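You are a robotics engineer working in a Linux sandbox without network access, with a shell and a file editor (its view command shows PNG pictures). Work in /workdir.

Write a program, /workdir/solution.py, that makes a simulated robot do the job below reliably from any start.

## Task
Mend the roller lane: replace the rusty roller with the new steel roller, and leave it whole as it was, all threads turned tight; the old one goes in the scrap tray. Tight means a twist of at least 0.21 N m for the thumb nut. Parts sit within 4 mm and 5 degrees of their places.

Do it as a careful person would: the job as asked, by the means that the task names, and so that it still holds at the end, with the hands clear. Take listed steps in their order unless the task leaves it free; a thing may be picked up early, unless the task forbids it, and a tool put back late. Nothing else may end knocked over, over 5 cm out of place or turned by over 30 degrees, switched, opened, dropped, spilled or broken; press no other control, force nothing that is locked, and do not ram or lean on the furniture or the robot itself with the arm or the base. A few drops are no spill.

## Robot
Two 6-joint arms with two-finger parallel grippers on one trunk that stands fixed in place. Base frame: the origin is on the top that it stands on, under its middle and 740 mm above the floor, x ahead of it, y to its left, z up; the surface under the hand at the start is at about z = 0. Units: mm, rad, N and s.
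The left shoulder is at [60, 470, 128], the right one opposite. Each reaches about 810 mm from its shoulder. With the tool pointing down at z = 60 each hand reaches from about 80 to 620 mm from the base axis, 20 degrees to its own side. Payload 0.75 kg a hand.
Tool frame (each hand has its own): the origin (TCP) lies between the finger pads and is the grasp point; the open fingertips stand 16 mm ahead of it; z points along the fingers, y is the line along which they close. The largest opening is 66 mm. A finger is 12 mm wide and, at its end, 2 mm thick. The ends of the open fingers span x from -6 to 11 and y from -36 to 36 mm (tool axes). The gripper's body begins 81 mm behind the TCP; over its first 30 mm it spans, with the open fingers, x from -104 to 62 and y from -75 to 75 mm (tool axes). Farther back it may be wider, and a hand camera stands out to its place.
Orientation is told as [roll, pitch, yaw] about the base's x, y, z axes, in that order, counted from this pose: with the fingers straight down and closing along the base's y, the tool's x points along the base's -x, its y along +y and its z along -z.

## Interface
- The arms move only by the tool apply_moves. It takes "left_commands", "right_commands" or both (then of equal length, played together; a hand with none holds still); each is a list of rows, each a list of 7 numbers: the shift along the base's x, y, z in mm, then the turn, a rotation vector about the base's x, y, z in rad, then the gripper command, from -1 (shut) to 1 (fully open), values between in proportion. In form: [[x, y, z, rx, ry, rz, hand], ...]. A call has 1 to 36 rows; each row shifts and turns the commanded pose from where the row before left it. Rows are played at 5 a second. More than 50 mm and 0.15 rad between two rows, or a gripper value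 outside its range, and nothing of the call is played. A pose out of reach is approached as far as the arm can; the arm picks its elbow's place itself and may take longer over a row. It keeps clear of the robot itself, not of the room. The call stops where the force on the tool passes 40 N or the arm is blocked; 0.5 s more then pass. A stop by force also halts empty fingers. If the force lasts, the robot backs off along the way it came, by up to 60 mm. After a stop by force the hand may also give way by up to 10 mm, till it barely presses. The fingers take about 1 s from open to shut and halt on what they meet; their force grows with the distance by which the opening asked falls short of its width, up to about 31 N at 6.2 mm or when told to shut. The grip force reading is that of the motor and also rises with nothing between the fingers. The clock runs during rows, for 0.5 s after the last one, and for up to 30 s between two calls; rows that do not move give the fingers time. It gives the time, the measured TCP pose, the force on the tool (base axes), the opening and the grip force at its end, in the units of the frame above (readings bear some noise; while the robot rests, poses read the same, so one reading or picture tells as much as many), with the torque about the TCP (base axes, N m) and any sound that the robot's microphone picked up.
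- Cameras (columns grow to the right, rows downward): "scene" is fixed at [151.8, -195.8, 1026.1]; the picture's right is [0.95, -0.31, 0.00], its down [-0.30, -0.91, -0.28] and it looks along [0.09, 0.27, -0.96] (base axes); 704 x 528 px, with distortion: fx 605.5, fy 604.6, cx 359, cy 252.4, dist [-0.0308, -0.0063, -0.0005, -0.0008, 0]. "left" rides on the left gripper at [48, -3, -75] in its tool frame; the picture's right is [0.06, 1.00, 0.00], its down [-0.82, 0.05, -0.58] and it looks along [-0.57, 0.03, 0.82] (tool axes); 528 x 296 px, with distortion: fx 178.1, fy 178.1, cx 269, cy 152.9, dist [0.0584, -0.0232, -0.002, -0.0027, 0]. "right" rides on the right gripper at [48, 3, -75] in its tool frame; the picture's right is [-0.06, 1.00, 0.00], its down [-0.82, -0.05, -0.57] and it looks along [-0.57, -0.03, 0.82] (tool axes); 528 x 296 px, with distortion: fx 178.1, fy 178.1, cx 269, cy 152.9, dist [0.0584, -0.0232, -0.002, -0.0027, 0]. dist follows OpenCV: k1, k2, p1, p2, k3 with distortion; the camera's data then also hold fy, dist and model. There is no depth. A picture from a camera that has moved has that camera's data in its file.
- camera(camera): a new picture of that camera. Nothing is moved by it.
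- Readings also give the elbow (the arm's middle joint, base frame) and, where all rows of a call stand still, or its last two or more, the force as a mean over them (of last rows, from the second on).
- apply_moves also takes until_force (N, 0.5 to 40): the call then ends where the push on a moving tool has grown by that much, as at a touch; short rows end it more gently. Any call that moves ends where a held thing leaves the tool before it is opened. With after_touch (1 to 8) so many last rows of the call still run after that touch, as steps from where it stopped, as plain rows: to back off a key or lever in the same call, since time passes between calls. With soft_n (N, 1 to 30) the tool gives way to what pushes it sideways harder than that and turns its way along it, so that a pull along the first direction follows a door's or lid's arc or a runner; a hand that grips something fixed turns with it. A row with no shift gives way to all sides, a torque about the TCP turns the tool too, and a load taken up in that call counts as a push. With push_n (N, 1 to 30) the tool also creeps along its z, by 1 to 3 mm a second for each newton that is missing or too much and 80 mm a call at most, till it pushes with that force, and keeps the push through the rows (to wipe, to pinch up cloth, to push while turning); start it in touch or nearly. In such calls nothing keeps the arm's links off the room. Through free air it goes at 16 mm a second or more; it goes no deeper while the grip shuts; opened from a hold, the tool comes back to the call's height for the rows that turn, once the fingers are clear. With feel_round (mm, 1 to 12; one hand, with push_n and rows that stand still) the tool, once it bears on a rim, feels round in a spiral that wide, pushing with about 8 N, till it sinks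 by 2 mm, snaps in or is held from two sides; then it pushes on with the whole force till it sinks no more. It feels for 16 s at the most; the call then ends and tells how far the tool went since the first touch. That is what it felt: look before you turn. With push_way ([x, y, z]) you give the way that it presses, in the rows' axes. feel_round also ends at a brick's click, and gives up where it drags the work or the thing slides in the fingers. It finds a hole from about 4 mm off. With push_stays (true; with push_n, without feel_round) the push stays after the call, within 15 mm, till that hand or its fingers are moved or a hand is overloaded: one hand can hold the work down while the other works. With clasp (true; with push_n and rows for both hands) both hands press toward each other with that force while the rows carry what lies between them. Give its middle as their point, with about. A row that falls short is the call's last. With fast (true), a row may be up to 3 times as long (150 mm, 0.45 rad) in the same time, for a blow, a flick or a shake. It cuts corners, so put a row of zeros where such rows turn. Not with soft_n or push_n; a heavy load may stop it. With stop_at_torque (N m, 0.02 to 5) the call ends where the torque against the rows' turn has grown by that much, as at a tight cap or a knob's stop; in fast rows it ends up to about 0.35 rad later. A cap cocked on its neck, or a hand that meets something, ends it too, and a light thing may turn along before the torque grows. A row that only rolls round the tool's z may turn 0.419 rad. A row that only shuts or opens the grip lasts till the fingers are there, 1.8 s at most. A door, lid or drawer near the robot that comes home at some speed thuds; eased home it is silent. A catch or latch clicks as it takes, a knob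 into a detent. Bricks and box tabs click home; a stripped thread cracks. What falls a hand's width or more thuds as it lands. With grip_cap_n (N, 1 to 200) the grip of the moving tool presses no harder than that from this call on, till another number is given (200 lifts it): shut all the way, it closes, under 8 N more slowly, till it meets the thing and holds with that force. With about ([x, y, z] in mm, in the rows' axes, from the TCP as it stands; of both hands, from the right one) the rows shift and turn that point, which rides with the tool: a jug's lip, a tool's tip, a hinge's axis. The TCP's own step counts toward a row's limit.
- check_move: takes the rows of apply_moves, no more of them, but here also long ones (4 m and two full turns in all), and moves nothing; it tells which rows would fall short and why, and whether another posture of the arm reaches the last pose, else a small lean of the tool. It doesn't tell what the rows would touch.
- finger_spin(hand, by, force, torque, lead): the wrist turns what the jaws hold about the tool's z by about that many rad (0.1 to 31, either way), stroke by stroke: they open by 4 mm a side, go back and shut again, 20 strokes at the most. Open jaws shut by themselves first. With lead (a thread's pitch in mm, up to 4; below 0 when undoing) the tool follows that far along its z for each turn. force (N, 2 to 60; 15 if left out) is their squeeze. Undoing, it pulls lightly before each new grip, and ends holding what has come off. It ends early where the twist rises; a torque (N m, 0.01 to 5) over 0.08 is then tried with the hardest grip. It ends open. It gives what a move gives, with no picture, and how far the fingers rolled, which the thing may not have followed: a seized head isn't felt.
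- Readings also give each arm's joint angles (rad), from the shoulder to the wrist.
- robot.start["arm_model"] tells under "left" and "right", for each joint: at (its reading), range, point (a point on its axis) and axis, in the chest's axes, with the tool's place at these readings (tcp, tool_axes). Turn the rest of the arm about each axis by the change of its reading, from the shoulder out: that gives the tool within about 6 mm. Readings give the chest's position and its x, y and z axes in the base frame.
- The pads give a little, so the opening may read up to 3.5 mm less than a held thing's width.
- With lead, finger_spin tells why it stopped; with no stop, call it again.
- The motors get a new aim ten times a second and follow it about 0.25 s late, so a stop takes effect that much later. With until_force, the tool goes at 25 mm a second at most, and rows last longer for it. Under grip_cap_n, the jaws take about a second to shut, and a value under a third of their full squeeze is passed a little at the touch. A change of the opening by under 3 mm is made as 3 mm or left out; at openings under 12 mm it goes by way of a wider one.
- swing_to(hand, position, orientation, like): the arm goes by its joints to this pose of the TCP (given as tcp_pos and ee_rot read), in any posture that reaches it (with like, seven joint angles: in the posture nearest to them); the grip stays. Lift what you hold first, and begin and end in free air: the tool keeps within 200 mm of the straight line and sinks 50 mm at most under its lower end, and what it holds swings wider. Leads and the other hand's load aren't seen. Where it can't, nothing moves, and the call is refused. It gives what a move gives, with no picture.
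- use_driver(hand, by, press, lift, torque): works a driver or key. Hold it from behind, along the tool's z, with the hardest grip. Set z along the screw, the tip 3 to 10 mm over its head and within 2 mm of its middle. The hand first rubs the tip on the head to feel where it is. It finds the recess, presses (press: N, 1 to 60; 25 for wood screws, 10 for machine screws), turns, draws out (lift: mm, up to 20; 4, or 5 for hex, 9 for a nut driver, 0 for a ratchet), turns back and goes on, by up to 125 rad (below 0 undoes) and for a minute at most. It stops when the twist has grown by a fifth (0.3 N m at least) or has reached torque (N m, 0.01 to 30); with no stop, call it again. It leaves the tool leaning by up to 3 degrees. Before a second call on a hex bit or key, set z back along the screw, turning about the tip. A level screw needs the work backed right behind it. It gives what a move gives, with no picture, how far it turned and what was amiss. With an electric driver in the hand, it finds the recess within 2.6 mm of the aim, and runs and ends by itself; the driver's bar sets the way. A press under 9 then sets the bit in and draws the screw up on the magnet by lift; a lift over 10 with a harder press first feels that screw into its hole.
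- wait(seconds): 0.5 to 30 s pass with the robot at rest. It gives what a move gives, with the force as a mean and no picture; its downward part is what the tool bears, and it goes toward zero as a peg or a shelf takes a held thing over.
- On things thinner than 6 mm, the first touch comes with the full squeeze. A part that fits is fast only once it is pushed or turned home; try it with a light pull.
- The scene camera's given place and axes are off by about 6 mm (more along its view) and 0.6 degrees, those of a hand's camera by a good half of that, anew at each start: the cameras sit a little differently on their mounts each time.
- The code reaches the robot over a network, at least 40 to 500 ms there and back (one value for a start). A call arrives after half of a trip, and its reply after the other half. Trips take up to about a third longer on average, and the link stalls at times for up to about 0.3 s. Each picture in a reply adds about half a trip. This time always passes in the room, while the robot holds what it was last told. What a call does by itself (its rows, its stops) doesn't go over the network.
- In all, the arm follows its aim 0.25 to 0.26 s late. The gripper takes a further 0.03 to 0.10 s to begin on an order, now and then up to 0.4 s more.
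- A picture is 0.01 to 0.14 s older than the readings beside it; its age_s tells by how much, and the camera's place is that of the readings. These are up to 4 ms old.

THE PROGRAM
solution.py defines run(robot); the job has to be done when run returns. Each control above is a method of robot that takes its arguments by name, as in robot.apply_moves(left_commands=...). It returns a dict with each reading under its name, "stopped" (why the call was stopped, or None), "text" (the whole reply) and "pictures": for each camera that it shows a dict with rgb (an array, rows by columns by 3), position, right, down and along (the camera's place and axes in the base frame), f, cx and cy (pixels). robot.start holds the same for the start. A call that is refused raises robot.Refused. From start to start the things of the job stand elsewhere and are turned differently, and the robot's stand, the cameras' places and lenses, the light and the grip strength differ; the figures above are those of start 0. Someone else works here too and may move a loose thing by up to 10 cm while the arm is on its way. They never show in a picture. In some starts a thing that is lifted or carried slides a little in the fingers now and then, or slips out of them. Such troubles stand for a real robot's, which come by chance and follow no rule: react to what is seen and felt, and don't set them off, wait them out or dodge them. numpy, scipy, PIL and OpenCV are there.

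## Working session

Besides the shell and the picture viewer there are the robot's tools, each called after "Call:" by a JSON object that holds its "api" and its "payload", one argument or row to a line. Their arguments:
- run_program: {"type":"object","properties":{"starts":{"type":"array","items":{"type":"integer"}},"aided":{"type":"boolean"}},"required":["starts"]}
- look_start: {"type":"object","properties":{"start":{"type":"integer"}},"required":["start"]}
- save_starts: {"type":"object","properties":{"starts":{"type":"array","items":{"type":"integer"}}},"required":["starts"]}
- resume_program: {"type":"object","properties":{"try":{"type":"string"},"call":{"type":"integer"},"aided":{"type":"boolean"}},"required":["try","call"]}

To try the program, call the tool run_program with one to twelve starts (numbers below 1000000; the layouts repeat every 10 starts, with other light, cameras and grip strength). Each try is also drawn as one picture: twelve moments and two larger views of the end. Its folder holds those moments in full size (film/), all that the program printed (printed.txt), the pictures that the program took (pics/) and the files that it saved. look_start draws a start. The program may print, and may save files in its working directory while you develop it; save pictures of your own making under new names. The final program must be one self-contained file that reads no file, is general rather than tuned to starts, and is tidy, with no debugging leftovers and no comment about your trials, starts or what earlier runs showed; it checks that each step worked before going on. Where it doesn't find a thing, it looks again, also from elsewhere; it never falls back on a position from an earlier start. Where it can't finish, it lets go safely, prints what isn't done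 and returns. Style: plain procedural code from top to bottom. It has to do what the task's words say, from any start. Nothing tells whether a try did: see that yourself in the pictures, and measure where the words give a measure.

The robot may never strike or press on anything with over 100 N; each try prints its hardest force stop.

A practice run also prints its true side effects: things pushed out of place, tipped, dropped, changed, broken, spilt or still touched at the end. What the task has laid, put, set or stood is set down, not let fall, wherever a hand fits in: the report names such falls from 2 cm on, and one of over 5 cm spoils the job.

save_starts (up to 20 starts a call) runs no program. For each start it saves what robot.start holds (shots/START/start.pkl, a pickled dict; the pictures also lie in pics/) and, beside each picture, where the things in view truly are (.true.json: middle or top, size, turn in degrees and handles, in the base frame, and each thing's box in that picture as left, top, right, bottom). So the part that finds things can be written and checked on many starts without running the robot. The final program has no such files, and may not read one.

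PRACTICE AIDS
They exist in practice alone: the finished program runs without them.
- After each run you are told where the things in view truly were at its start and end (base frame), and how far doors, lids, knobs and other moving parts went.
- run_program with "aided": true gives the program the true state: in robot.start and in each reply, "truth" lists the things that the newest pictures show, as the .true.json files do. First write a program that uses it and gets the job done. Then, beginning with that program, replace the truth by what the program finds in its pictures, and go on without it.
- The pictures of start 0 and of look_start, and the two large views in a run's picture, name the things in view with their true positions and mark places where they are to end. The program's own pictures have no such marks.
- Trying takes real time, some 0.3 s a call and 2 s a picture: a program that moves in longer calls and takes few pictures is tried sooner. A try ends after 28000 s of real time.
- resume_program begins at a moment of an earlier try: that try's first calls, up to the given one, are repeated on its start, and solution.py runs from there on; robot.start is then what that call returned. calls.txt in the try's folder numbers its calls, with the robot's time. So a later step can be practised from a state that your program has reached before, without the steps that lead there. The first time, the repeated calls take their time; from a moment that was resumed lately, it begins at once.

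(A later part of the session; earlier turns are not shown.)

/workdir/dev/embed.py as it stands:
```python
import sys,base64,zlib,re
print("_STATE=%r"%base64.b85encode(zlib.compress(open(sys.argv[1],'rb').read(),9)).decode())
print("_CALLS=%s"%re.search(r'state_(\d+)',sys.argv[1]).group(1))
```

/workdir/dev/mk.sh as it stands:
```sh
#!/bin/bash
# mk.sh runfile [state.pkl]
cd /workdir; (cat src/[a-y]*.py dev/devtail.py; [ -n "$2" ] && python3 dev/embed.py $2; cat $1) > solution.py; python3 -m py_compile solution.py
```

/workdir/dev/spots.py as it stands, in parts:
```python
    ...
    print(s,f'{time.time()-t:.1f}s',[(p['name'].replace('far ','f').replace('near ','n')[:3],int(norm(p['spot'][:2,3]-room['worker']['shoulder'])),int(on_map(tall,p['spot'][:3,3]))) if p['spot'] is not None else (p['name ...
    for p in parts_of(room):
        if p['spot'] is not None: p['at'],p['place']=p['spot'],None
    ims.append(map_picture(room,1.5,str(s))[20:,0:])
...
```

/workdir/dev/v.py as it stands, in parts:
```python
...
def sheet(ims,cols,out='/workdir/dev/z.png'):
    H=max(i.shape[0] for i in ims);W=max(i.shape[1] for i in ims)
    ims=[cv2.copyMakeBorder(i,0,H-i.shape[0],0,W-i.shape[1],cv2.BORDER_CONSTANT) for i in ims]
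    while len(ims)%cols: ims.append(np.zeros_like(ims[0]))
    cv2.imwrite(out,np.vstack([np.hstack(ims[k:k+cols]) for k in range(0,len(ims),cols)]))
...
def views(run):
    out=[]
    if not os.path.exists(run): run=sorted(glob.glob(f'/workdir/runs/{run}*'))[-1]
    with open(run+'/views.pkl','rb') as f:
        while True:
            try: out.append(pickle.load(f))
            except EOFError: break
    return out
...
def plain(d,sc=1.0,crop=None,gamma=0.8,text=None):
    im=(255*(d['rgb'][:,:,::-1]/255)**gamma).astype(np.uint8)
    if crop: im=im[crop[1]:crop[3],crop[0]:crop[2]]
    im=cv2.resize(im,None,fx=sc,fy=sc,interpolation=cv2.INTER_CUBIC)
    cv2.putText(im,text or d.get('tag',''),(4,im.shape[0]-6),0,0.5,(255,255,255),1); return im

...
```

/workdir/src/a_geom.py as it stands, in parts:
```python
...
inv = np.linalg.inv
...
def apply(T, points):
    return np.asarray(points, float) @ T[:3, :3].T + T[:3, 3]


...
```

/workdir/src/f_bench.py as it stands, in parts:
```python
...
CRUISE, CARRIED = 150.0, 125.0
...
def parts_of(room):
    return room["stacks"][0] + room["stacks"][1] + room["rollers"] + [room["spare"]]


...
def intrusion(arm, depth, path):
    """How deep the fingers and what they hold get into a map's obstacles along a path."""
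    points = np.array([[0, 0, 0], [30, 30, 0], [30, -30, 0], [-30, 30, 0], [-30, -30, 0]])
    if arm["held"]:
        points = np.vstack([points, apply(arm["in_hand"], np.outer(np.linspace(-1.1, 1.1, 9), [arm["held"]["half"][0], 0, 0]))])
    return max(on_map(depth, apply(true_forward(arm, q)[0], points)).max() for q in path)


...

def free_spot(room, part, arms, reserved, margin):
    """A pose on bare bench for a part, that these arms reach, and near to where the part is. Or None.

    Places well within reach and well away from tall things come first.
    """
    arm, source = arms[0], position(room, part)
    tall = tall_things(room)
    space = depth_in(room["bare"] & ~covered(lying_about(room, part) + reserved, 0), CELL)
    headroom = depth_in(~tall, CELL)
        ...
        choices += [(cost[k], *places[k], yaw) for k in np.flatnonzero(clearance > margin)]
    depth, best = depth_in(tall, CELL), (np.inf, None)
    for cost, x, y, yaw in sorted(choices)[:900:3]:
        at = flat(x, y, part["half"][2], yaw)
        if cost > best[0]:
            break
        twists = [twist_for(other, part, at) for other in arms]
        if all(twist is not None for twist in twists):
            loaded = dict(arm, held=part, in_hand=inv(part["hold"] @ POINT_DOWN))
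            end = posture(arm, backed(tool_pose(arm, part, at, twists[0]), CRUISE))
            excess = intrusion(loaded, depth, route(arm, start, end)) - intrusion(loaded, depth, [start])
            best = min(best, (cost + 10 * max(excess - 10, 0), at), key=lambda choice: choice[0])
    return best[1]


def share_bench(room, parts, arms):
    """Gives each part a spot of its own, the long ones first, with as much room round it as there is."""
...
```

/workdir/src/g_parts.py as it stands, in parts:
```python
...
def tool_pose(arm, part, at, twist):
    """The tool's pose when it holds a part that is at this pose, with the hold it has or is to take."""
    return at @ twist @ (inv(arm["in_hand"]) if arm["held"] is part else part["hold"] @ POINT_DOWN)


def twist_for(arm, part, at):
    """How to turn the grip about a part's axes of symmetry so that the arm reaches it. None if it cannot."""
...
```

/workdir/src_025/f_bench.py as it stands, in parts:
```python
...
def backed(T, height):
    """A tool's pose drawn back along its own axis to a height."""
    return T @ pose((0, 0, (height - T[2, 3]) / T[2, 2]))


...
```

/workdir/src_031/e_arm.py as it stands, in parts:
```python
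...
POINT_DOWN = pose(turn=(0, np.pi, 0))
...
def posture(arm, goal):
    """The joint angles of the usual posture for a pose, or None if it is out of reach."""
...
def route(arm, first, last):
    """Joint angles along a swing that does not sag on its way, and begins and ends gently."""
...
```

```bash
cd /workdir; grep -n -B14 -A3 "TROUBLE set_down" runs/032_start7/log.txt | cut -c1-260; echo ------; grep -n -B16 -A30 "TROUBLE pick_up_fallen" runs/032_start6/log.txt | cut -c1-220
```

```text
94-      offset_seen left far thumb nut 0.3 [c112]
95-        v23 locate lane ok 0.83/733 at [317.7 199.2 120.5 158.3] corr [-0.2 -0.   0.1  0.   0.1  0.1] thing [ 0.1  0.   0.  -0. ]
96-       -> [ 0.11 -0.04  0.06]
97-      settle 1 [-0.4 -0.2 -1.   0.2 -0.2  0.4]
98-      grip 0 F=[5.8, -4.1, 0.6] T=[0.0, 0.25, -0.13] o=29.8 g=30.2
99-      roll 5.39 got 5.38 shift [-0.1 -0.   0.1] tilt [0.3 0.2] F=[4.1, -1.5, 0.7] T=[0.14, -0.01, -0.14] o=29.8 g=31.3 
100-      comes_off left [c118]
101-       -> True
102-      lift left far thumb nut [c121]
103-        v24 hold ok 0.87/71 [ 0.8  0.1  0.3  0.1  0.4 -0. ]
104-  put_on_bench left [c124]
105-    set_down left [ 60.  190.    8.2   0. ] [c124]
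106-      v25 hold ok 0.86/72 [ 0.6  0.1  0.1  0.   1.  -0. ]
107-      lower 41.9(0.3,1.2):4 38.7(0.1,0.6):3 36.3(0.1,1.2):4 32.7(-0.0,1.5):3 29.5(-0.2,2.0):3 26.0(-0.5,1.7):4 23.4(-0.6,2.2):4 22.2(-0.7,1.9):13
108:    TROUBLE set_down something is in the way of the far thumb nut
109-  TROUBLE put_on_bench something is in the way of the far thumb nut
110-TROUBLE lay_aside something is in the way of the far thumb nut
111-lay_aside far thumb nut [c136]
------
97-      settle 2 [ 0.6 -0.2  1.3 -0.  -0.   0.2]
98-      grip 0 F=[-1.0, 1.2, 2.3] T=[-0.09, -0.02, -0.1] o=30.1 g=31.0
99-      roll 5.4 got 5.39 shift [ 0.1  0.5 -0.1] tilt [-0.1  0.1] F=[0.6, 1.3, 0.4] T=[-0.08, -0.22, -0.1] o=30.1 g=31.1 
100-      comes_off left [c113]
101-       -> True
102-      lift left far thumb nut [c116]
103-        v24 hold ok 0.88/72 [ 1.3  0.1 -1.5  0.   0.1 -0. ]
104-  put_on_bench left [c119]
105-    set_down left [ 90.  160.    8.2   0. ] [c119]
106-      v25 hold ok 0.89/73 [ 1.1  0.  -1.7 -0.   0.4 -0. ]
107-      lower 36.7(0.3,2.4):4 33.4(-0.6,3.0):4 31.3(-1.1,2.2):4 29.0(-1.0,1.7):4 26.1(-1.0,1.8):3 22.7(-1.1,2.4):3 19.3(-1.2,2.6):4 16.6(-1.1,2.1):3 13.8(-1.2,1.8):4 12.0(-1.2,1.6):7 12.0(-1.2,1.5):16
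108-      v26 locate far thumb nut ok 0.86/69 at [ 86.6 165.6  52.  -85.3] corr [-0.1 -0.   0.2 -0.3 -0.  -0. ] thing [-0.   0.2  0.   0. ]
109-CHECKPOINT 137 before 1 far thumb nut t 261.5 cpu 11
110-pick_up_fallen left far thumb nut [0. 0. 0. 0.] [c137]
111-  v27 recognise False lie 0 [ 88. 164.   8.   0.   0. -85.] TRUE None
112-    shares {0: 0.0, 2: 0.0}
113:TROUBLE pick_up_fallen the far thumb nut cannot be seen from close by
114-CHECKPOINT 143 put_right far thumb nut t 273.4 cpu 11
115-put_right far thumb nut [c143]
116-  find_fallen far thumb nut [c143]
117-    find_again left lane [c144]
118-      inspect left lane [c144]
119-        v28 search lane [281.  225.9   0.  -98. ] 0.54 was [ 278.   225.9    0.  -100. ] 0.7s
120-        v28 locate lane ok 0.80/586 at [250.6 228.4 199.7 -10.3] corr [ 0.4  0.2  0.1 -0.2 -0.1  0. ] thing [-0.2 -0.1  0.  -0. ]
121-       -> True
122-    views_round [ 88.1 163.8   8.2 -85.1] [c147]
123-      v29 locate lane ok 0.79/397 at [ 64.9 163.1 200.    5. ] corr [ 0.2 -0.2 -0.3  0.1 -0.  -0. ] thing [-0.  0.  0. -0.]
124-      v30 locate lane ok 0.80/261 at [  8.4 204.5 203.3 -26.9] corr [-0.1  0.6 -0.4  0.1  0.  -0. ] thing [-0.  -0.1  0.   0. ]
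125-      v31 locate lane ok 0.74/333 at [ 157.9  222.1  199.  -142.1] corr [-0.6 -0.5  0.1  0.   0.2  0. ] thing [ 0.1  0.   0.  -0. ]
126-      v32 locate lane ok 0.92/471 at [ 79.8 266.  202.1 -85.1] corr [ 0.5  0.1 -0.  -0.2  0.  -0.1] thing [-0.  0.  0.  0.]
127-    match 5 [ 53. 224.   6.   0.   0. 131.] 0.8
128-    views_round [ 53.1 224.2   6.  131.4] [c158]
129-      v34 locate lane ok 0.77/238 at [  72.1  244.7  203.  -138. ] corr [-0.2 -0.   0.1  0.1 -0.  -0. ] thing [ 0.  0.  0. -0.]
130-      v35 locate lane ok 0.80/262 at [-21.4 275.6 199.6 -34.5] corr [ 0.4  0.4  0.3 -0.  -0.3  0.1] thing [-0. -0.  0.  0.]
131-      v36 locate lane ok 0.63/277 at [ 128.8  268.3  200.7 -148.8] corr [-0.7  0.1 -0.4  0.2  0.2 -0.1] thing [ 0.1 -0.   0.   0. ]
132-      v37 locate lane ok 0.90/417 at [ 55.5 270.8 201.1 -92.1] corr [ 0.7 -0.4  0.2 -0.3  0.1  0.1] thing [-0.1  0.1  0.  -0. ]
133-    match 9 [  53.  224.    5.    0.    0. -152.] 0.86
134-    v37 recognise True lie 0 [  52.  224.    7.    1.   -2. -153.] TRUE None
135-      shares {0: 0.61, 1: 0.54, 2: 0.61}
136-  pick_up_fallen left far thumb nut [0. 0. 0. 0.] [c167]
137-    v38 recognise True lie 0 [  53.  225.    7.   -0.   -1. -153.] TRUE None
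138-      shares {0: 0.69, 2: 0.49}
139-    v39 recognise True lie 0 [  53.  225.    8.   -1.    0. -153.] TRUE None
140-      shares {0: 0.81, 2: 0.65}
141-    settle 2 [-0.7  0.2  0.2 -0.2 -0.1  0.1]
142-    lower 28.5(0.1,-1.5):2 27.1(-0.3,-3.5):4 25.4(-0.2,-2.2):4 22.2(-0.2,-2.1):3 19.2(-0.2,-2.7):4 16.0(0.0,-2.4):4 14.5(-0.1,-1.3):3 11.7(-0.1,-1.8):4 9.9(-0.1,-1.6):4 7.2(0.1,-0.6):3 4.6(-0.0,-1.3):3 2.4(0.1,-0.2):
143-    grip 0 F=[-1.2, -2.2, 5.6] T=[0.25, -0.04, 0.06] o=29.2 g=30.5
```

```bash
cd /workdir; sed -n 111,125p runs/032_start7/log.txt | cut -c1-240; sed -n 120,140p runs/032_start7/calls.txt | cut -c1-200; ls runs/032_start7/film; cat > dev/t1.py <<'EOF'
exec(open('/workdir/dev/v.py').read())
V=views('032_start7')
sheet([plain(V[25],1.5),plain(V[26],1.5),plain(V[0],1.1)],2)
EOF
python3 dev/t1.py
```

```text
lay_aside far thumb nut [c136]
  put_on_bench left [c136]
    share_bench [c136]
    set_down left [540.  630.    8.2   0. ] [c136]
      v26 hold ok 0.92/76 [ 0.9  0.   0.2  0.1  1.  -0. ]
      lower 44.1(-1.5,-0.6):2 41.5(-1.6,0.1):3 38.9(-2.1,-0.2):4 36.1(-1.9,0.3):3 32.9(-1.7,0.6):3 30.6(-1.9,0.7):4 27.6(-2.0,0.4):3 24.3(-2.6,0.4):3 20.8(-2.1,0.5):4 17.7(-2.2,0.4):3 13.9(-1.8,0.8):3 10.9(-2.2,0.6):3 9.9(-2.5,0.9):9 9.8(-2
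      v27 locate far thumb nut ok 0.91/78 at [532.8 630.4  47.9  17.4] corr [ 0.   0.3  1.8 -0.  -0.1  0.1] thing [ 0.2  0.2  0.  -0. ]
CHECKPOINT 158 before 1 far thumb nut t 287.2 cpu 12
pick_up_fallen left far thumb nut [0. 0. 0. 0.] [c158]
  v28 recognise True lie 0 [536. 631.   8.  -0.  -0.  17.] TRUE None
    shares {0: 0.51, 2: 0.43}
  v29 recognise True lie 0 [536. 631.   8.  -1.   0.  17.] TRUE None
    shares {0: 0.68, 2: 0.3}
  settle 1 [ 0.6  0.5 -0.2 -0.3 -0.   0.3]
  lower 25.4(-8.7,-3.0):0 23.2(-7.2,-2.5):0 20.0(-6.7,-2.3):2 17.2(-6.0,-2.3):1 14.6(-5.5,-1.9):2 12.5(-4.5,-1.8):2 10.7(-3.2,-1.2):2 8.4(-2.5,-1.1):2 5.8(-2.1,-0.4):2 4.4(-1.1,-0.0):2 1.0(-0.9,-0.2):2 0.9(-0.7,-0.2):2 -0.5(-0.1,-0.1):4
120 230.1 s apply_moves
121 231.1 s apply_moves
122 232.5 s apply_moves
123 233.9 s apply_moves
124 234.1 s camera
125 242.0 s apply_moves
126 242.3 s camera
127 245.1 s apply_moves
128 246.1 s apply_moves
129 247.1 s apply_moves
130 248.1 s apply_moves
131 249.1 s apply_moves
132 250.1 s apply_moves
133 251.1 s apply_moves
134 252.1 s apply_moves
135 253.1 s apply_moves
136 256.1 s apply_moves
137 264.3 s apply_moves
138 266.1 s apply_moves
139 266.4 s camera
140 269.0 s apply_moves
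00_0s.png
01_38s.png
02_76s.png
03_124s.png
04_172s.png
05_242s.png
06_334s.png
07_454s.png
08_609s.png
09_713s.png
10_836s.png
11_958s.png
```

View /workdir/dev/z.png

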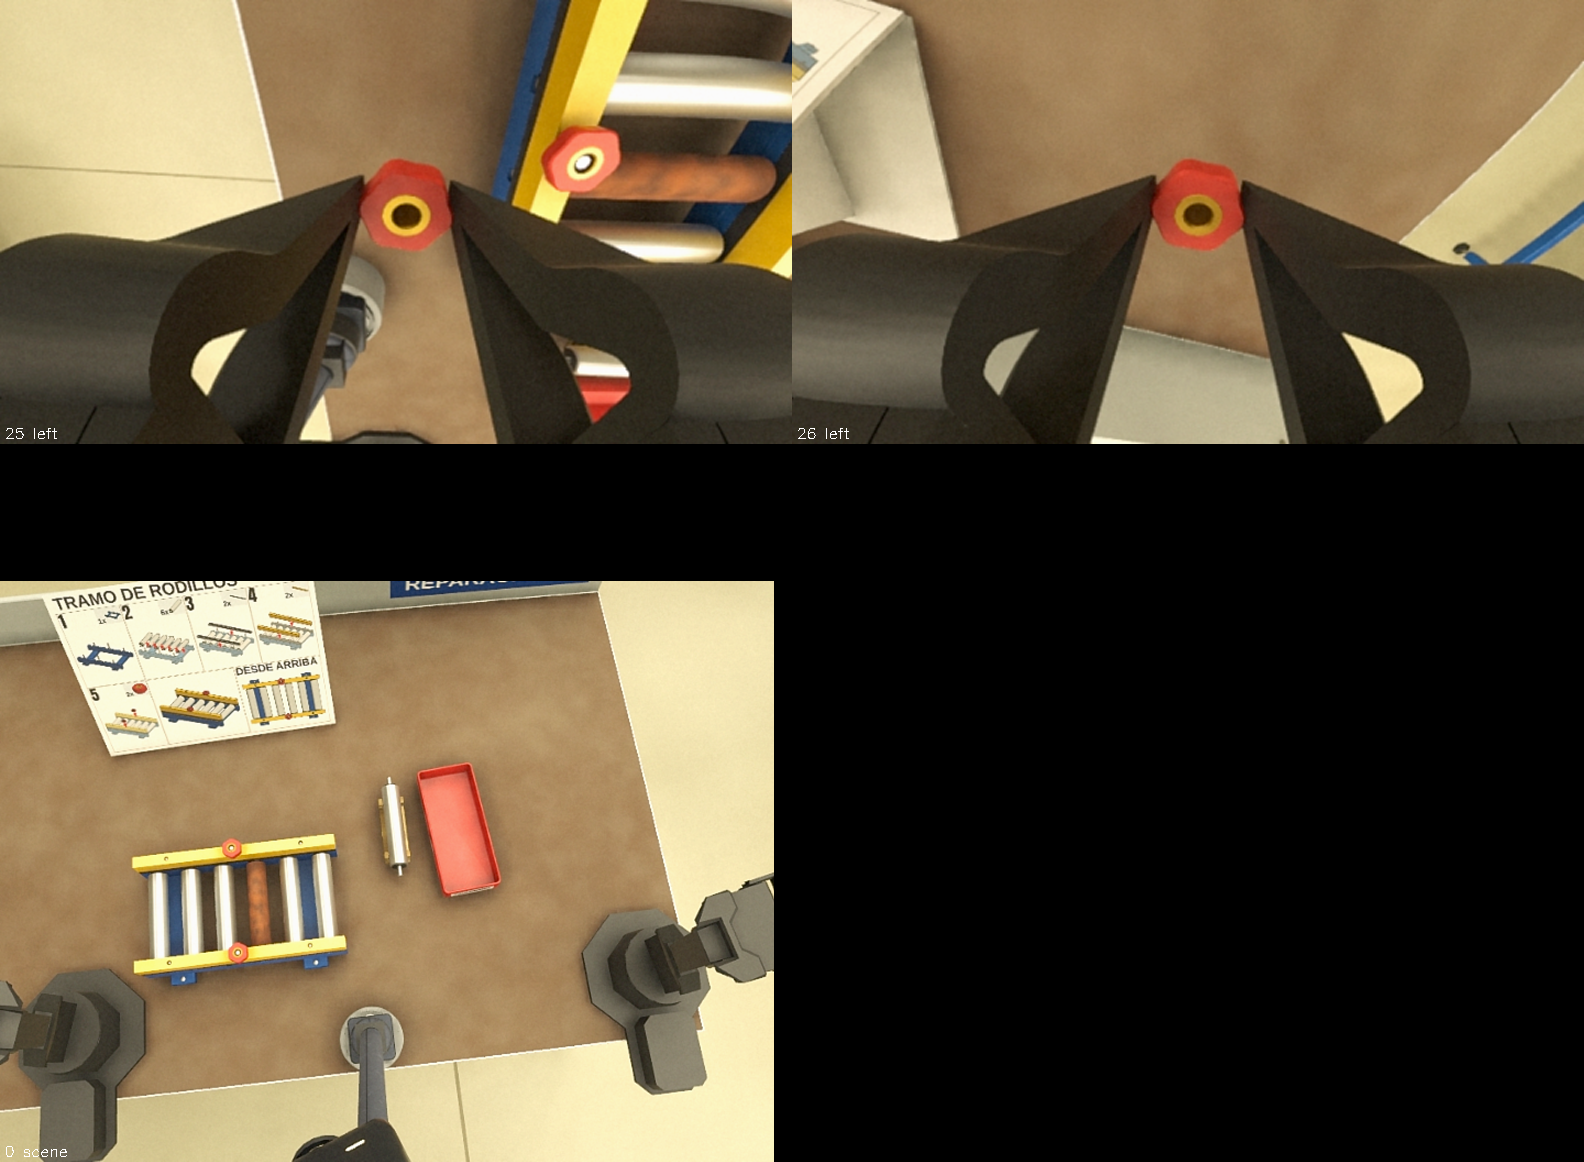

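```bash
cd /workdir; cat dev/ed.py; python3 - <<'EOF'
p='/workdir/src/f_bench.py'
s=open(p).read()
s=s.replace('''def free_spot(room, part, arms, reserved, margin):''','''def over_stud(room, tool):
    """Whether the gripper's body would come down on a stud or its thumb nut, with the fingers at the bench."""
    studs = apply(inv(tool) @ room["lane"]["at"], [stack[0]["home"][:3, 3] for stack in room["stacks"]])
    return (np.abs(studs[:, :2] - [-21, 0]) < [113, 105]).all(1).any()


def free_spot(room, part, arms, reserved, margin):''')
old=s[s.index('''            loaded = dict(arm, held=part'''):s.index('''    return best[1]


def share_bench''')]
new='''            tools = [tool_pose(other, part, at, twist) for other, twist in zip(arms, twists)]
            loaded = dict(arm, held=part, in_hand=inv(part["hold"] @ POINT_DOWN))
            path = route(arm, start, posture(arm, backed(tools[0], CRUISE)))
            cost += 10 * max(intrusion(loaded, depth, path) - intrusion(loaded, depth, [start]) - 10, 0)
            cost += 1000 * any(over_stud(room, tool) for tool in tools)
            best = min(best, (cost, at), key=lambda choice: choice[0])
'''
s=s.replace(old,new)
open(p,'w').write(s)
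p='/workdir/dev/spots.py'
s=open(p).read()
s=s.replace("    for p in parts_of(room):\n        if p['spot'] is not None: p['at']","    print('   over stud:',[p['name'] for p in parts_of(room) if p['spot'] is not None and (np.abs(apply(inv(tool_pose(room['worker'],p,p['spot'],twist_for(room['worker'],p,p['spot'])))@room['lane']['at'],[k[0]['home'][:3,3] for k in room['stacks']])[:,:2]-[-21,0])<[113,105]).all(1).any()])\n    for p in parts_of(room):\n        if p['spot'] is not None: p['at']")
open(p,'w').write(s)
EOF
python3 dev/spots.py src_031 > /tmp/a.txt 2>&1 & cd /workdir; sleep 0.5; python3 dev/spots.py src > /tmp/b.txt 2>&1; wait; grep over /tmp/a.txt; echo; cat /tmp/b.txt
```

```text
def sub(path,a,b,n=1):
    path='/workdir/'+path
    s=open(path).read(); assert s.count(a)>=1,(path,a)
    if n==1: assert s.count(a)==1,(path,a,s.count(a))
    open(path,'w').write(s.replace(a,b))
def redef(path,name,text):
    import re
    path='/workdir/'+path; s=open(path).read(); a=s.index('def '+name+'(')
    m=re.search(r'\n\n\n(?=\S)',s[a:]); b=a+m.start()+1 if m else len(s)
    open(path,'w').write(s[:a]+text.lstrip('\n')+s[b:] if text else s[:a]+s[b+2:])
   over stud: ['far guide rail']
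   over stud: ['far guide rail']
   over stud: []
   over stud: ['far keeper bar']
   over stud: []
   over stud: []
   over stud: []
   over stud: ['far guide rail']
   over stud: []
   over stud: []

20 1.3s [('fth', 488, 95), ('fgu', 329, 174), ('fke', 400, 178), ('nth', 320, 91), ('ngu', 455, 162), ('nke', 522, 125), ('rus', 598, 110)]
   over stud: []
21 0.7s [('fth', 491, 195), ('fgu', 400, 185), ('fke', 429, 165), ('nth', 290, 95), ('ngu', 284, 131), ('nke', 512, 114), ('rus', 455, 95)]
   over stud: []
22 11.3s [('fth', 300, 199), ('fgu', 329, 185), ('fke', 441, 170), ('nth', 342, 115), ('ngu', 268, 90), ('nke', 500, 122), ('rus', 485, 95)]
   over stud: []
23 2.4s [('fth', 460, 105), ('fgu', 342, 213), ('fke', 286, 147), ('nth', 289, 110), ('ngu', 393, 165), ('nke', 300, 94), ('rus', 528, 70)]
   over stud: []
24 6.6s [('fth', 281, 115), ('fgu', 291, 180), ('fke', 394, 190), ('nth', 358, 125), ('ngu', 306, 108), ('nke', 465, 120), ('rus', 618, 122)]
   over stud: []
25 15.7s [('fth', 410, 148), ('fgu', 352, 197), ('fke', 317, 171), ('nth', 417, 145), ('ngu', 290, 81), ('nke', 274, 110), ('rus', 400, 79)]
   over stud: []
26 1.0s [('fth', 290, 205), ('fgu', 360, 225), ('fke', 414, 175), ('nth', 291, 109), ('ngu', 473, 125), ('nke', 304, 92), ('rus', 485, 95)]
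   over stud: []
27 3.2s [('fth', 470, 168), ('fgu', 296, 153), ('fke', 408, 176), ('nth', 290, 80), ('ngu', 341, 100), ('nke', 510, 75), ('rus', 568, 93)]
   over stud: []
28 2.0s [('fth', 465, 155), ('fgu', 370, 141), ('fke', 395, 140), ('nth', 333, 88), ('ngu', 440, 105), ('nke', 311, 65), ('rus', 456, 95)]
   over stud: []
29 0.6s [('fth', 454, 237), ('fgu', 431, 200), ('fke', 299, 155), ('nth', 483, 175), ('ngu', 519, 180), ('nke', 304, 112), ('rus', 456, 95)]
   over stud: []
```

```bash
cd /workdir; : > dev/empty.py; dev/mk.sh dev/empty.py; wc -l solution.py
```

```text
2119 solution.py
```

Call:
{"api": "run_program", "payload": {
  "starts": [110,111,112,113,114,115,116,117,118,119]
}}

```text
start 110: the program ran to its end; ended at 1543 s after 1044 calls; force stops 0; side effects: none; picture: runs/033_start110/film.png
truly, at the start (base frame, mm): roller lane frame middle [199.0, 149.0, 51.0], turned -91.0 degrees; steel roller middle [203.0, 286.0, 45.0], turned -91.0 degrees; steel roller middle [201.0, 231.0, 45.0], turned -91.0 degrees; steel roller middle [200.0, 176.0, 45.0], turned -91.0 degrees; steel roller middle [355.0, -76.0, 30.0], turned -90.0 degrees; steel roller middle [197.0, 66.0, 45.0], turned -91.0 degrees; steel roller middle [196.0, 11.0, 45.0], turned -91.0 degrees; keeper bar middle [114.0, 151.0, 56.0], turned -91.0 degrees; guide rail middle [114.0, 151.0, 75.0], turned -91.0 degrees; keeper bar middle [285.0, 146.0, 56.0], turned -91.0 degrees; guide rail middle [285.0, 146.0, 75.0], turned -91.0 degrees; thumb nut middle [114.0, 151.0, 96.0], turned -91.0 degrees; thumb nut middle [285.0, 146.0, 96.0], turned -91.0 degrees; rusty roller middle [198.0, 121.0, 45.0], turned -91.0 degrees; scrap tray top [351.0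, -203.0, 4.0], turned -105.0 degrees; roller lane leaflet middle [650.0, 113.0, 133.0], turned -87.0 degrees
truly, at the end (base frame, mm): roller lane frame middle [199.0, 149.0, 51.0], turned -91.0 degrees; steel roller middle [203.0, 285.0, 45.0], turned -91.0 degrees; steel roller middle [201.0, 231.0, 45.0], turned -91.0 degrees; steel roller middle [200.0, 176.0, 45.0], turned -91.0 degrees; steel roller middle [199.0, 121.0, 45.0], turned -92.0 degrees; steel roller middle [197.0, 66.0, 45.0], turned -91.0 degrees; steel roller middle [196.0, 11.0, 45.0], turned -91.0 degrees; guide rail middle [114.0, 150.0, 75.0], turned -92.0 degrees; keeper bar middle [285.0, 146.0, 56.0], turned -91.0 degrees; guide rail middle [284.0, 146.0, 75.0], turned -91.0 degrees; thumb nut middle [114.0, 151.0, 96.0], turned 40.0 degrees; thumb nut middle [285.0, 146.0, 96.0], turned 37.0 degrees; rusty roller middle [347.0, -204.0, 20.0], turned -104.0 degrees; scrap tray top [351.0, -203.0, 4.0], turned -105.0 degrees
The lane is mended, and the rusty roller is in the scrap tray.

start 111: the program ran to its end; ended at 1751 s after 1140 calls; force stops 0; side effects: none; picture: runs/033_start111/film.png
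truly, at the start (base frame, mm): roller lane frame middle [297.0, 263.0, 51.0], turned -111.0 degrees; steel roller middle [346.0, 392.0, 45.0], turned -111.0 degrees; steel roller middle [327.0, 340.0, 45.0], turned -111.0 degrees; steel roller middle [307.0, 289.0, 45.0], turned -111.0 degrees; steel roller middle [355.0, -76.0, 30.0], turned -90.0 degrees; steel roller middle [268.0, 186.0, 45.0], turned -111.0 degrees; steel roller middle [248.0, 135.0, 45.0], turned -111.0 degrees; keeper bar middle [217.0, 294.0, 56.0], turned -111.0 degrees; guide rail middle [217.0, 294.0, 75.0], turned -111.0 degrees; keeper bar middle [377.0, 233.0, 56.0], turned -111.0 degrees; guide rail middle [377.0, 233.0, 75.0], turned -111.0 degrees; thumb nut middle [217.0, 294.0, 96.0], turned -111.0 degrees; thumb nut middle [377.0, 233.0, 96.0], turned -111.0 degrees; rusty roller middle [287.0, 238.0, 45.0], turned -111.0 degrees; scrap tray top [412.0, -179.0, 4.0], turned -83.0 degrees; scrap tray middle [412.0, -179.0, 18.0], turned -83.0 degrees
truly, at the end (base frame, mm): roller lane frame middle [297.0, 263.0, 51.0], turned -111.0 degrees; steel roller middle [346.0, 391.0, 45.0], turned -111.0 degrees; steel roller middle [326.0, 340.0, 45.0], turned -111.0 degrees; steel roller middle [306.0, 289.0, 45.0], turned -111.0 degrees; steel roller middle [287.0, 238.0, 45.0], turned 69.0 degrees; steel roller middle [267.0, 186.0, 45.0], turned -111.0 degrees; steel roller middle [247.0, 135.0, 45.0], turned -111.0 degrees; keeper bar middle [217.0, 294.0, 56.0], turned -111.0 degrees; guide rail middle [217.0, 294.0, 75.0], turned -111.0 degrees; keeper bar middle [377.0, 233.0, 56.0], turned -111.0 degrees; guide rail middle [377.0, 233.0, 75.0], turned -111.0 degrees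; thumb nut middle [217.0, 294.0, 96.0], turned 16.0 degrees; thumb nut middle [377.0, 233.0, 96.0], turned 21.0 degrees; rusty roller middle [410.0, -180.0, 20.0], turned -82.0 degrees; scrap tray top [412.0, -179.0, 4.0], turned -83.0 degrees
Trouble: the near keeper bar slipped out of the fingers.
The lane is mended, and the rusty roller is in the scrap tray.

start 112: the program ran to its end; ended at 1402 s after 1026 calls; force stops 0; side effects: none; picture: runs/033_start112/film.png
truly, at the start (base frame, mm): roller lane frame middle [335.0, 227.0, 51.0], turned -95.0 degrees; steel roller middle [347.0, 364.0, 45.0], turned -95.0 degrees; steel roller middle [342.0, 309.0, 45.0], turned -95.0 degrees; steel roller middle [338.0, 254.0, 45.0], turned -95.0 degrees; steel roller middle [355.0, -76.0, 30.0], turned -90.0 degrees; steel roller middle [328.0, 145.0, 45.0], turned -95.0 degrees; steel roller middle [323.0, 90.0, 45.0], turned -95.0 degrees; keeper bar middle [250.0, 234.0, 56.0], turned -95.0 degrees; guide rail middle [250.0, 234.0, 75.0], turned -95.0 degrees; keeper bar middle [420.0, 219.0, 56.0], turned -95.0 degrees; guide rail middle [420.0, 219.0, 75.0], turned -95.0 degrees; thumb nut middle [250.0, 234.0, 96.0], turned -95.0 degrees; thumb nut middle [420.0, 219.0, 96.0], turned -95.0 degrees; rusty roller middle [333.0, 200.0, 45.0], turned -95.0 degrees; scrap tray top [467.0, -214.0, 4.0], turned -96.0 degrees; scrap tray middle [467.0, -214.0, 18.0], turned -96.0 degrees
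truly, at the end (base frame, mm): roller lane frame middle [335.0, 227.0, 51.0], turned -95.0 degrees; steel roller middle [347.0, 364.0, 45.0], turned -95.0 degrees; steel roller middle [342.0, 310.0, 45.0], turned -95.0 degrees; steel roller middle [338.0, 255.0, 45.0], turned -95.0 degrees; steel roller middle [332.0, 200.0, 45.0], turned -95.0 degrees; steel roller middle [328.0, 145.0, 45.0], turned -95.0 degrees; steel roller middle [323.0, 91.0, 45.0], turned -95.0 degrees; keeper bar middle [250.0, 234.0, 56.0], turned -95.0 degrees; guide rail middle [249.0, 234.0, 75.0], turned -95.0 degrees; keeper bar middle [420.0, 220.0, 56.0], turned -95.0 degrees; guide rail middle [420.0, 220.0, 75.0], turned -95.0 degrees; thumb nut middle [250.0, 234.0, 96.0], turned 36.0 degrees; thumb nut middle [420.0, 220.0, 96.0], turned 24.0 degrees; rusty roller middle [468.0, -217.0, 20.0], turned -95.0 degrees; scrap tray top [467.0, -214.0, 4.0], turned -96.0 degrees
Trouble: the new roller's place is out of the left arm's reach.
The lane is mended, and the rusty roller is in the scrap tray.

start 113: the program ran to its end; ended at 1463 s after 1044 calls; force stops 0; side effects: none; picture: runs/033_start113/film.png
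truly, at the start (base frame, mm): roller lane frame middle [275.0, 218.0, 51.0], turned -77.0 degrees; steel roller middle [245.0, 352.0, 45.0], turned -77.0 degrees; steel roller middle [257.0, 298.0, 45.0], turned -77.0 degrees; steel roller middle [269.0, 245.0, 45.0], turned -77.0 degrees; steel roller middle [255.0, -76.0, 30.0], turned -90.0 degrees; steel roller middle [294.0, 138.0, 45.0], turned -77.0 degrees; steel roller middle [306.0, 84.0, 45.0], turned -77.0 degrees; keeper bar middle [192.0, 199.0, 56.0], turned -77.0 degrees; guide rail middle [192.0, 199.0, 75.0], turned -77.0 degrees; keeper bar middle [359.0, 237.0, 56.0], turned -77.0 degrees; guide rail middle [359.0, 237.0, 75.0], turned -77.0 degrees; thumb nut middle [192.0, 199.0, 96.0], turned -77.0 degrees; thumb nut middle [359.0, 237.0, 96.0], turned -77.0 degrees; rusty roller middle [281.0, 191.0, 45.0], turned -77.0 degrees; scrap tray top [223.0, -178.0, 4.0], turned -95.0 degrees; scrap tray middle [223.0, -178.0, 18.0], turned -95.0 degrees
truly, at the end (base frame, mm): roller lane frame middle [275.0, 218.0, 51.0], turned -77.0 degrees; steel roller middle [245.0, 353.0, 45.0], turned -77.0 degrees; steel roller middle [257.0, 299.0, 45.0], turned -77.0 degrees; steel roller middle [269.0, 245.0, 45.0], turned -77.0 degrees; steel roller middle [281.0, 190.0, 45.0], turned -77.0 degrees; steel roller middle [294.0, 138.0, 45.0], turned -77.0 degrees; steel roller middle [306.0, 85.0, 45.0], turned -77.0 degrees; keeper bar middle [192.0, 200.0, 56.0], turned -77.0 degrees; guide rail middle [192.0, 200.0, 75.0], turned -77.0 degrees; keeper bar middle [359.0, 237.0, 56.0], turned -77.0 degrees; guide rail middle [359.0, 237.0, 75.0], turned -77.0 degrees; thumb nut middle [192.0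, 199.0, 96.0], turned 11.0 degrees; thumb nut middle [359.0, 237.0, 96.0], turned 76.0 degrees; rusty roller middle [222.0, -181.0, 20.0], turned -94.0 degrees; scrap tray top [223.0, -177.0, 4.0], turned -95.0 degrees
Trouble: the far thumb nut is not where it was.
The lane is mended, and the rusty roller is in the scrap tray.

start 114: the program ran to its end; ended at 1509 s after 985 calls; force stops 0; side effects: none; picture: runs/033_start114/film.png
truly, at the start (base frame, mm): roller lane frame middle [232.0, 165.0, 51.0], turned -66.0 degrees; steel roller middle [176.0, 290.0, 45.0], turned -66.0 degrees; steel roller middle [198.0, 240.0, 45.0], turned -66.0 degrees; steel roller middle [220.0, 190.0, 45.0], turned -66.0 degrees; steel roller middle [255.0, -76.0, 30.0], turned -90.0 degrees; steel roller middle [265.0, 89.0, 45.0], turned -66.0 degrees; steel roller middle [287.0, 39.0, 45.0], turned -66.0 degrees; keeper bar middle [153.0, 130.0, 56.0], turned -66.0 degrees; guide rail middle [153.0, 130.0, 75.0], turned -66.0 degrees; keeper bar middle [310.0, 199.0, 56.0], turned -66.0 degrees; guide rail middle [310.0, 199.0, 75.0], turned -66.0 degrees; thumb nut middle [153.0, 130.0, 96.0], turned -66.0 degrees; thumb nut middle [310.0, 199.0, 96.0], turned -66.0 degrees; rusty roller middle [243.0, 139.0, 45.0], turned -66.0 degrees; scrap tray top [389.0, -192.0, 4.0], turned -86.0 degrees; roller lane leaflet middle [541.0, 102.0, 133.0], turned -90.0 degrees
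truly, at the end (base frame, mm): roller lane frame middle [232.0, 165.0, 51.0], turned -66.0 degrees; steel roller middle [176.0, 291.0, 45.0], turned -66.0 degrees; steel roller middle [198.0, 241.0, 45.0], turned -66.0 degrees; steel roller middle [220.0, 190.0, 45.0], turned -66.0 degrees; steel roller middle [243.0, 140.0, 45.0], turned -66.0 degrees; steel roller middle [265.0, 90.0, 45.0], turned -66.0 degrees; steel roller middle [287.0, 40.0, 45.0], turned -66.0 degrees; keeper bar middle [154.0, 130.0, 56.0], turned -66.0 degrees; guide rail middle [154.0, 130.0, 75.0], turned -66.0 degrees; keeper bar middle [309.0, 200.0, 56.0], turned -66.0 degrees; guide rail middle [310.0, 200.0, 75.0], turned -66.0 degrees; thumb nut middle [153.0, 130.0, 96.0], turned 7.0 degrees; thumb nut middle [310.0, 199.0, 96.0], turned 16.0 degrees; rusty roller middle [391.0, -194.0, 20.0], turned -87.0 degrees; scrap tray top [389.0, -192.0, 4.0], turned -86.0 degrees
The lane is mended, and the rusty roller is in the scrap tray.

start 115: the program ran to its end; ended at 1757 s after 1057 calls; force stops 0; side effects: none; picture: runs/033_start115/film.png
truly, at the start (base frame, mm): roller lane frame middle [295.0, 213.0, 51.0], turned -74.0 degrees; steel roller middle [257.0, 345.0, 45.0], turned -74.0 degrees; steel roller middle [272.0, 292.0, 45.0], turned -74.0 degrees; steel roller middle [288.0, 240.0, 45.0], turned -74.0 degrees; steel roller middle [255.0, -76.0, 30.0], turned -90.0 degrees; steel roller middle [318.0, 134.0, 45.0], turned -74.0 degrees; steel roller middle [333.0, 81.0, 45.0], turned -74.0 degrees; keeper bar middle [213.0, 190.0, 56.0], turned -74.0 degrees; guide rail middle [213.0, 190.0, 75.0], turned -74.0 degrees; keeper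 bar middle [377.0, 237.0, 56.0], turned -74.0 degrees; guide rail middle [377.0, 237.0, 75.0], turned -74.0 degrees; thumb nut middle [213.0, 190.0, 96.0], turned -74.0 degrees; thumb nut middle [377.0, 237.0, 96.0], turned -74.0 degrees; rusty roller middle [303.0, 187.0, 45.0], turned -74.0 degrees; scrap tray top [146.0, -214.0, 4.0], turned -73.0 degrees; scrap tray middle [146.0, -214.0, 18.0], turned -73.0 degrees
truly, at the end (base frame, mm): roller lane frame middle [295.0, 213.0, 51.0], turned -74.0 degrees; steel roller middle [257.0, 345.0, 45.0], turned -74.0 degrees; steel roller middle [273.0, 292.0, 45.0], turned -74.0 degrees; steel roller middle [288.0, 239.0, 45.0], turned -74.0 degrees; steel roller middle [303.0, 186.0, 45.0], turned -74.0 degrees; steel roller middle [318.0, 133.0, 45.0], turned -74.0 degrees; steel roller middle [333.0, 80.0, 45.0], turned -74.0 degrees; keeper bar middle [213.0, 190.0, 56.0], turned -74.0 degrees; guide rail middle [212.0, 190.0, 75.0], turned -74.0 degrees; keeper bar middle [377.0, 238.0, 56.0], turned -74.0 degrees; guide rail middle [377.0, 238.0, 75.0], turned -74.0 degrees; thumb nut middle [213.0, 190.0, 96.0], turned 52.0 degrees; thumb nut middle [377.0, 237.0, 96.0], turned 61.0 degrees; rusty roller middle [143.0, -214.0, 20.0], turned -73.0 degrees; scrap tray top [146.0, -214.0, 4.0], turned -73.0 degrees
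Trouble: the near thumb nut is not where it was.
The lane is mended, and the rusty roller is in the scrap tray.

start 116: the program ran to its end; ended at 1492 s after 1064 calls; force stops 0; side effects: none; picture: runs/033_start116/film.png
truly, at the start (base frame, mm): roller lane frame middle [280.0, 237.0, 51.0], turned -100.0 degrees; steel roller middle [303.0, 373.0, 45.0], turned -100.0 degrees; steel roller middle [294.0, 319.0, 45.0], turned -100.0 degrees; steel roller middle [284.0, 264.0, 45.0], turned -100.0 degrees; steel roller middle [355.0, -76.0, 30.0], turned -90.0 degrees; steel roller middle [265.0, 156.0, 45.0], turned -100.0 degrees; steel roller middle [256.0, 102.0, 45.0], turned -100.0 degrees; keeper bar middle [195.0, 252.0, 56.0], turned -100.0 degrees; guide rail middle [195.0, 252.0, 75.0], turned -100.0 degrees; keeper bar middle [364.0, 222.0, 56.0], turned -100.0 degrees; guide rail middle [364.0, 222.0, 75.0], turned -100.0 degrees; thumb nut middle [195.0, 252.0, 96.0], turned -100.0 degrees; thumb nut middle [364.0, 222.0, 96.0], turned -100.0 degrees; rusty roller middle [275.0, 210.0, 45.0], turned -100.0 degrees; scrap tray top [423.0, -192.0, 4.0], turned -94.0 degrees; scrap tray middle [423.0, -192.0, 18.0], turned -94.0 degrees
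truly, at the end (base frame, mm): roller lane frame middle [280.0, 237.0, 51.0], turned -100.0 degrees; steel roller middle [303.0, 372.0, 45.0], turned -100.0 degrees; steel roller middle [294.0, 318.0, 45.0], turned -100.0 degrees; steel roller middle [284.0, 264.0, 45.0], turned -100.0 degrees; steel roller middle [274.0, 211.0, 45.0], turned -100.0 degrees; steel roller middle [265.0, 155.0, 45.0], turned -100.0 degrees; steel roller middle [256.0, 101.0, 45.0], turned -100.0 degrees; keeper bar middle [195.0, 252.0, 56.0], turned -100.0 degrees; guide rail middle [196.0, 252.0, 75.0], turned -100.0 degrees; keeper bar middle [363.0, 223.0, 56.0], turned -100.0 degrees; guide rail middle [363.0, 222.0, 75.0], turned -100.0 degrees; thumb nut middle [195.0, 252.0, 96.0], turned 21.0 degrees; thumb nut middle [364.0, 223.0, 96.0], turned 33.0 degrees; rusty roller middle [417.0, -197.0, 20.0], turned -94.0 degrees; scrap tray top [423.0, -192.0, 4.0], turned -94.0 degrees
Trouble: the far guide rail slipped out of the fingers.
The lane is mended, and the rusty roller is in the scrap tray.

start 117: the program ran to its end; ended at 1782 s after 993 calls; force stops 0; side effects: none; picture: runs/033_start117/film.png
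truly, at the start (base frame, mm): roller lane frame middle [234.0, 192.0, 51.0], turned -89.0 degrees; steel roller middle [232.0, 330.0, 45.0], turned -89.0 degrees; steel roller middle [233.0, 275.0, 45.0], turned -89.0 degrees; steel roller middle [234.0, 220.0, 45.0], turned -89.0 degrees; steel roller middle [355.0, -76.0, 30.0], turned -90.0 degrees; steel roller middle [236.0, 110.0, 45.0], turned -89.0 degrees; steel roller middle [237.0, 55.0, 45.0], turned -89.0 degrees; keeper bar middle [149.0, 191.0, 56.0], turned -89.0 degrees; guide rail middle [149.0, 191.0, 75.0], turned -89.0 degrees; keeper bar middle [320.0, 194.0, 56.0], turned -89.0 degrees; guide rail middle [320.0, 194.0, 75.0], turned -89.0 degrees; thumb nut middle [149.0, 191.0, 96.0], turned -89.0 degrees; thumb nut middle [320.0, 194.0, 96.0], turned -89.0 degrees; rusty roller middle [235.0, 165.0, 45.0], turned -89.0 degrees; scrap tray top [342.0, -186.0, 4.0], turned -85.0 degrees; scrap tray middle [342.0, -186.0, 18.0], turned -85.0 degrees
truly, at the end (base frame, mm): roller lane frame middle [234.0, 192.0, 51.0], turned -89.0 degrees; steel roller middle [232.0, 329.0, 45.0], turned -89.0 degrees; steel roller middle [233.0, 274.0, 45.0], turned -89.0 degrees; steel roller middle [234.0, 219.0, 45.0], turned -89.0 degrees; steel roller middle [236.0, 165.0, 45.0], turned -89.0 degrees; steel roller middle [236.0, 109.0, 45.0], turned -89.0 degrees; steel roller middle [237.0, 54.0, 45.0], turned -89.0 degrees; keeper bar middle [149.0, 191.0, 56.0], turned -89.0 degrees; guide rail middle [149.0, 190.0, 75.0], turned -89.0 degrees; keeper bar middle [319.0, 194.0, 56.0], turned -89.0 degrees; guide rail middle [319.0, 193.0, 75.0], turned -89.0 degrees; thumb nut middle [149.0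, 191.0, 96.0], turned 41.0 degrees; thumb nut middle [320.0, 194.0, 96.0], turned 41.0 degrees; rusty roller middle [339.0, -184.0, 20.0], turned -86.0 degrees; scrap tray top [342.0, -186.0, 4.0], turned -85.0 degrees
The lane is mended, and the rusty roller is in the scrap tray.

start 118: the program ran to its end; ended at 1301 s after 984 calls; force stops 0; side effects: none; picture: runs/033_start118/film.png
truly, at the start (base frame, mm): roller lane frame middle [287.0, 287.0, 51.0], turned -94.0 degrees; steel roller middle [296.0, 424.0, 45.0], turned -94.0 degrees; steel roller middle [292.0, 369.0, 45.0], turned -94.0 degrees; steel roller middle [289.0, 314.0, 45.0], turned -94.0 degrees; steel roller middle [255.0, -76.0, 30.0], turned -90.0 degrees; steel roller middle [281.0, 204.0, 45.0], turned -94.0 degrees; steel roller middle [278.0, 149.0, 45.0], turned -94.0 degrees; keeper bar middle [201.0, 292.0, 56.0], turned -94.0 degrees; guide rail middle [201.0, 292.0, 75.0], turned -94.0 degrees; keeper bar middle [372.0, 281.0, 56.0], turned -94.0 degrees; guide rail middle [372.0, 281.0, 75.0], turned -94.0 degrees; thumb nut middle [201.0, 292.0, 96.0], turned -94.0 degrees; thumb nut middle [372.0, 281.0, 96.0], turned -94.0 degrees; rusty roller middle [285.0, 259.0, 45.0], turned -94.0 degrees; scrap tray top [277.0, -169.0, 4.0], turned -86.0 degrees; scrap tray middle [277.0, -169.0, 18.0], turned -86.0 degrees
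truly, at the end (base frame, mm): roller lane frame middle [287.0, 287.0, 51.0], turned -94.0 degrees; steel roller middle [296.0, 423.0, 45.0], turned -94.0 degrees; steel roller middle [292.0, 368.0, 45.0], turned -94.0 degrees; steel roller middle [289.0, 313.0, 45.0], turned -94.0 degrees; steel roller middle [284.0, 259.0, 45.0], turned -94.0 degrees; steel roller middle [281.0, 204.0, 45.0], turned -94.0 degrees; steel roller middle [278.0, 149.0, 45.0], turned -94.0 degrees; keeper bar middle [202.0, 292.0, 56.0], turned -94.0 degrees; guide rail middle [202.0, 292.0, 75.0], turned -94.0 degrees; keeper bar middle [373.0, 281.0, 56.0], turned -94.0 degrees; guide rail middle [373.0, 282.0, 75.0], turned -94.0 degrees; thumb nut middle [202.0, 292.0, 96.0], turned 28.0 degrees; thumb nut middle [372.0, 281.0, 96.0], turned 36.0 degrees; rusty roller middle [278.0, -176.0, 20.0], turned -88.0 degrees; scrap tray top [277.0, -169.0, 4.0], turned -86.0 degrees
The lane is mended, and the rusty roller is in the scrap tray.

start 119: the program ran to its end; ended at 1639 s after 1154 calls; force stops 0; side effects: none; picture: runs/033_start119/film.png
truly, at the start (base frame, mm): roller lane frame middle [397.0, 387.0, 51.0], turned -121.0 degrees; steel roller middle [468.0, 506.0, 45.0], turned -121.0 degrees; steel roller middle [440.0, 458.0, 45.0], turned -121.0 degrees; steel roller middle [412.0, 411.0, 45.0], turned -121.0 degrees; steel roller middle [355.0, -76.0, 30.0], turned -90.0 degrees; steel roller middle [355.0, 316.0, 45.0], turned -121.0 degrees; steel roller middle [327.0, 269.0, 45.0], turned -121.0 degrees; keeper bar middle [324.0, 431.0, 56.0], turned -121.0 degrees; guide rail middle [324.0, 431.0, 75.0], turned -121.0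 degrees; keeper bar middle [471.0, 344.0, 56.0], turned -121.0 degrees; guide rail middle [471.0, 344.0, 75.0], turned -121.0 degrees; thumb nut middle [324.0, 431.0, 96.0], turned -121.0 degrees; thumb nut middle [471.0, 344.0, 96.0], turned -121.0 degrees; rusty roller middle [383.0, 364.0, 45.0], turned -121.0 degrees; scrap tray top [277.0, -182.0, 4.0], turned 103.0 degrees; scrap tray middle [277.0, -182.0, 18.0], turned 103.0 degrees
truly, at the end (base frame, mm): roller lane frame middle [397.0, 387.0, 51.0], turned -121.0 degrees; steel roller middle [467.0, 505.0, 45.0], turned -121.0 degrees; steel roller middle [439.0, 458.0, 45.0], turned -121.0 degrees; steel roller middle [411.0, 410.0, 45.0], turned -121.0 degrees; steel roller middle [384.0, 364.0, 45.0], turned 59.0 degrees; steel roller middle [355.0, 316.0, 45.0], turned -121.0 degrees; steel roller middle [327.0, 269.0, 45.0], turned -121.0 degrees; keeper bar middle [324.0, 431.0, 56.0], turned -120.0 degrees; guide rail middle [324.0, 430.0, 75.0], turned -120.0 degrees; keeper bar middle [471.0, 343.0, 56.0], turned -121.0 degrees; guide rail middle [472.0, 344.0, 75.0], turned -121.0 degrees; thumb nut middle [324.0, 431.0, 96.0], turned 113.0 degrees; thumb nut middle [471.0, 344.0, 96.0], turned -95.0 degrees; rusty roller middle [271.0, -179.0, 20.0], turned -76.0 degrees; scrap tray top [277.0, -182.0, 4.0], turned 103.0 degrees
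Trouble: the new roller's place is out of the left arm's reach.
Trouble: the near guide rail is not where it was.
The lane is mended, and the rusty roller is in the scrap tray.
```

```bash
cd /workdir; for s in 110 111 112 113 114 115 116 117 118 119; do echo "== $s  wiggles $(grep -c '^ *wiggle' runs/033_start$s/log.txt)  sounds: $(grep SOUND runs/033_start$s/log.txt | cut -c1-90 | sort | uniq -c | tr '\n' ';')"; awk '/tighten left/{f=1;n=0;s=""} f&&/roll -0.05/{n++; match($0,/T=\[[^]]*\]/); split(substr($0,RSTART+3,RLENGTH-4),a,", "); v[n]=a[3]} f&&/-> (True|False)/{print "   steps",n,"first",v[1],"last",v[n-2],v[n-1],v[n],$2; f=0}' runs/033_start$s/log.txt; grep TROUBLE runs/033_start$s/log.txt | grep -E '^TROUBLE' | cut -c1-150; done
```

```text
== 110  wiggles 11  sounds: 
   steps 7 first 0.37 last 0.48 0.58 0.55 True
   steps 8 first 0.26 last 0.44 0.55 0.54 True
== 111  wiggles 18  sounds: 
   steps 9 first 0.38 last 0.49 0.53 0.52 True
   steps 6 first 0.35 last 0.46 0.53 0.58 True
TROUBLE lay_aside the near keeper bar slipped out of the fingers
== 112  wiggles 3  sounds: 
   steps 8 first 0.37 last 0.42 0.54 0.56 True
   steps 9 first 0.4 last 0.41 0.51 0.57 True
TROUBLE refit the new roller's place is out of the left arm's reach
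== 113  wiggles 5  sounds: 
   steps 3 first 0.52 last 0.52 0.52 0.51 True
   steps 4 first 0.43 last 0.48 0.56 0.6 True
TROUBLE screw_on the far thumb nut is not where it was
== 114  wiggles 2  sounds: 
   steps 6 first 0.32 last 0.52 0.62 0.6 True
   steps 10 first 0.42 last 0.48 0.68 0.78 True
== 115  wiggles 3  sounds: 
   steps 5 first 0.39 last 0.48 0.52 0.52 True
   steps 10 first 0.33 last 0.46 0.55 0.52 True
TROUBLE screw_on the near thumb nut is not where it was
== 116  wiggles 1  sounds: 
   steps 3 first 0.49 last 0.49 0.51 0.57 True
   steps 3 first 0.47 last 0.47 0.51 0.56 True
TROUBLE refit the far guide rail slipped out of the fingers
== 117  wiggles 6  sounds: 
   steps 8 first 0.34 last 0.48 0.54 0.62 True
   steps 9 first 0.53 last 0.43 0.54 0.57 True
== 118  wiggles 7  sounds: 
   steps 6 first 0.34 last 0.46 0.55 0.56 True
   steps 3 first 0.51 last 0.51 0.57 0.63 True
== 119  wiggles 1  sounds: 
   steps 6 first 0.38 last 0.47 0.52 0.57 True
   steps 6 first 0.31 last 0.46 0.53 0.62 True
TROUBLE refit the new roller's place is out of the left arm's reach
TROUBLE refit the near guide rail is not where it was
```

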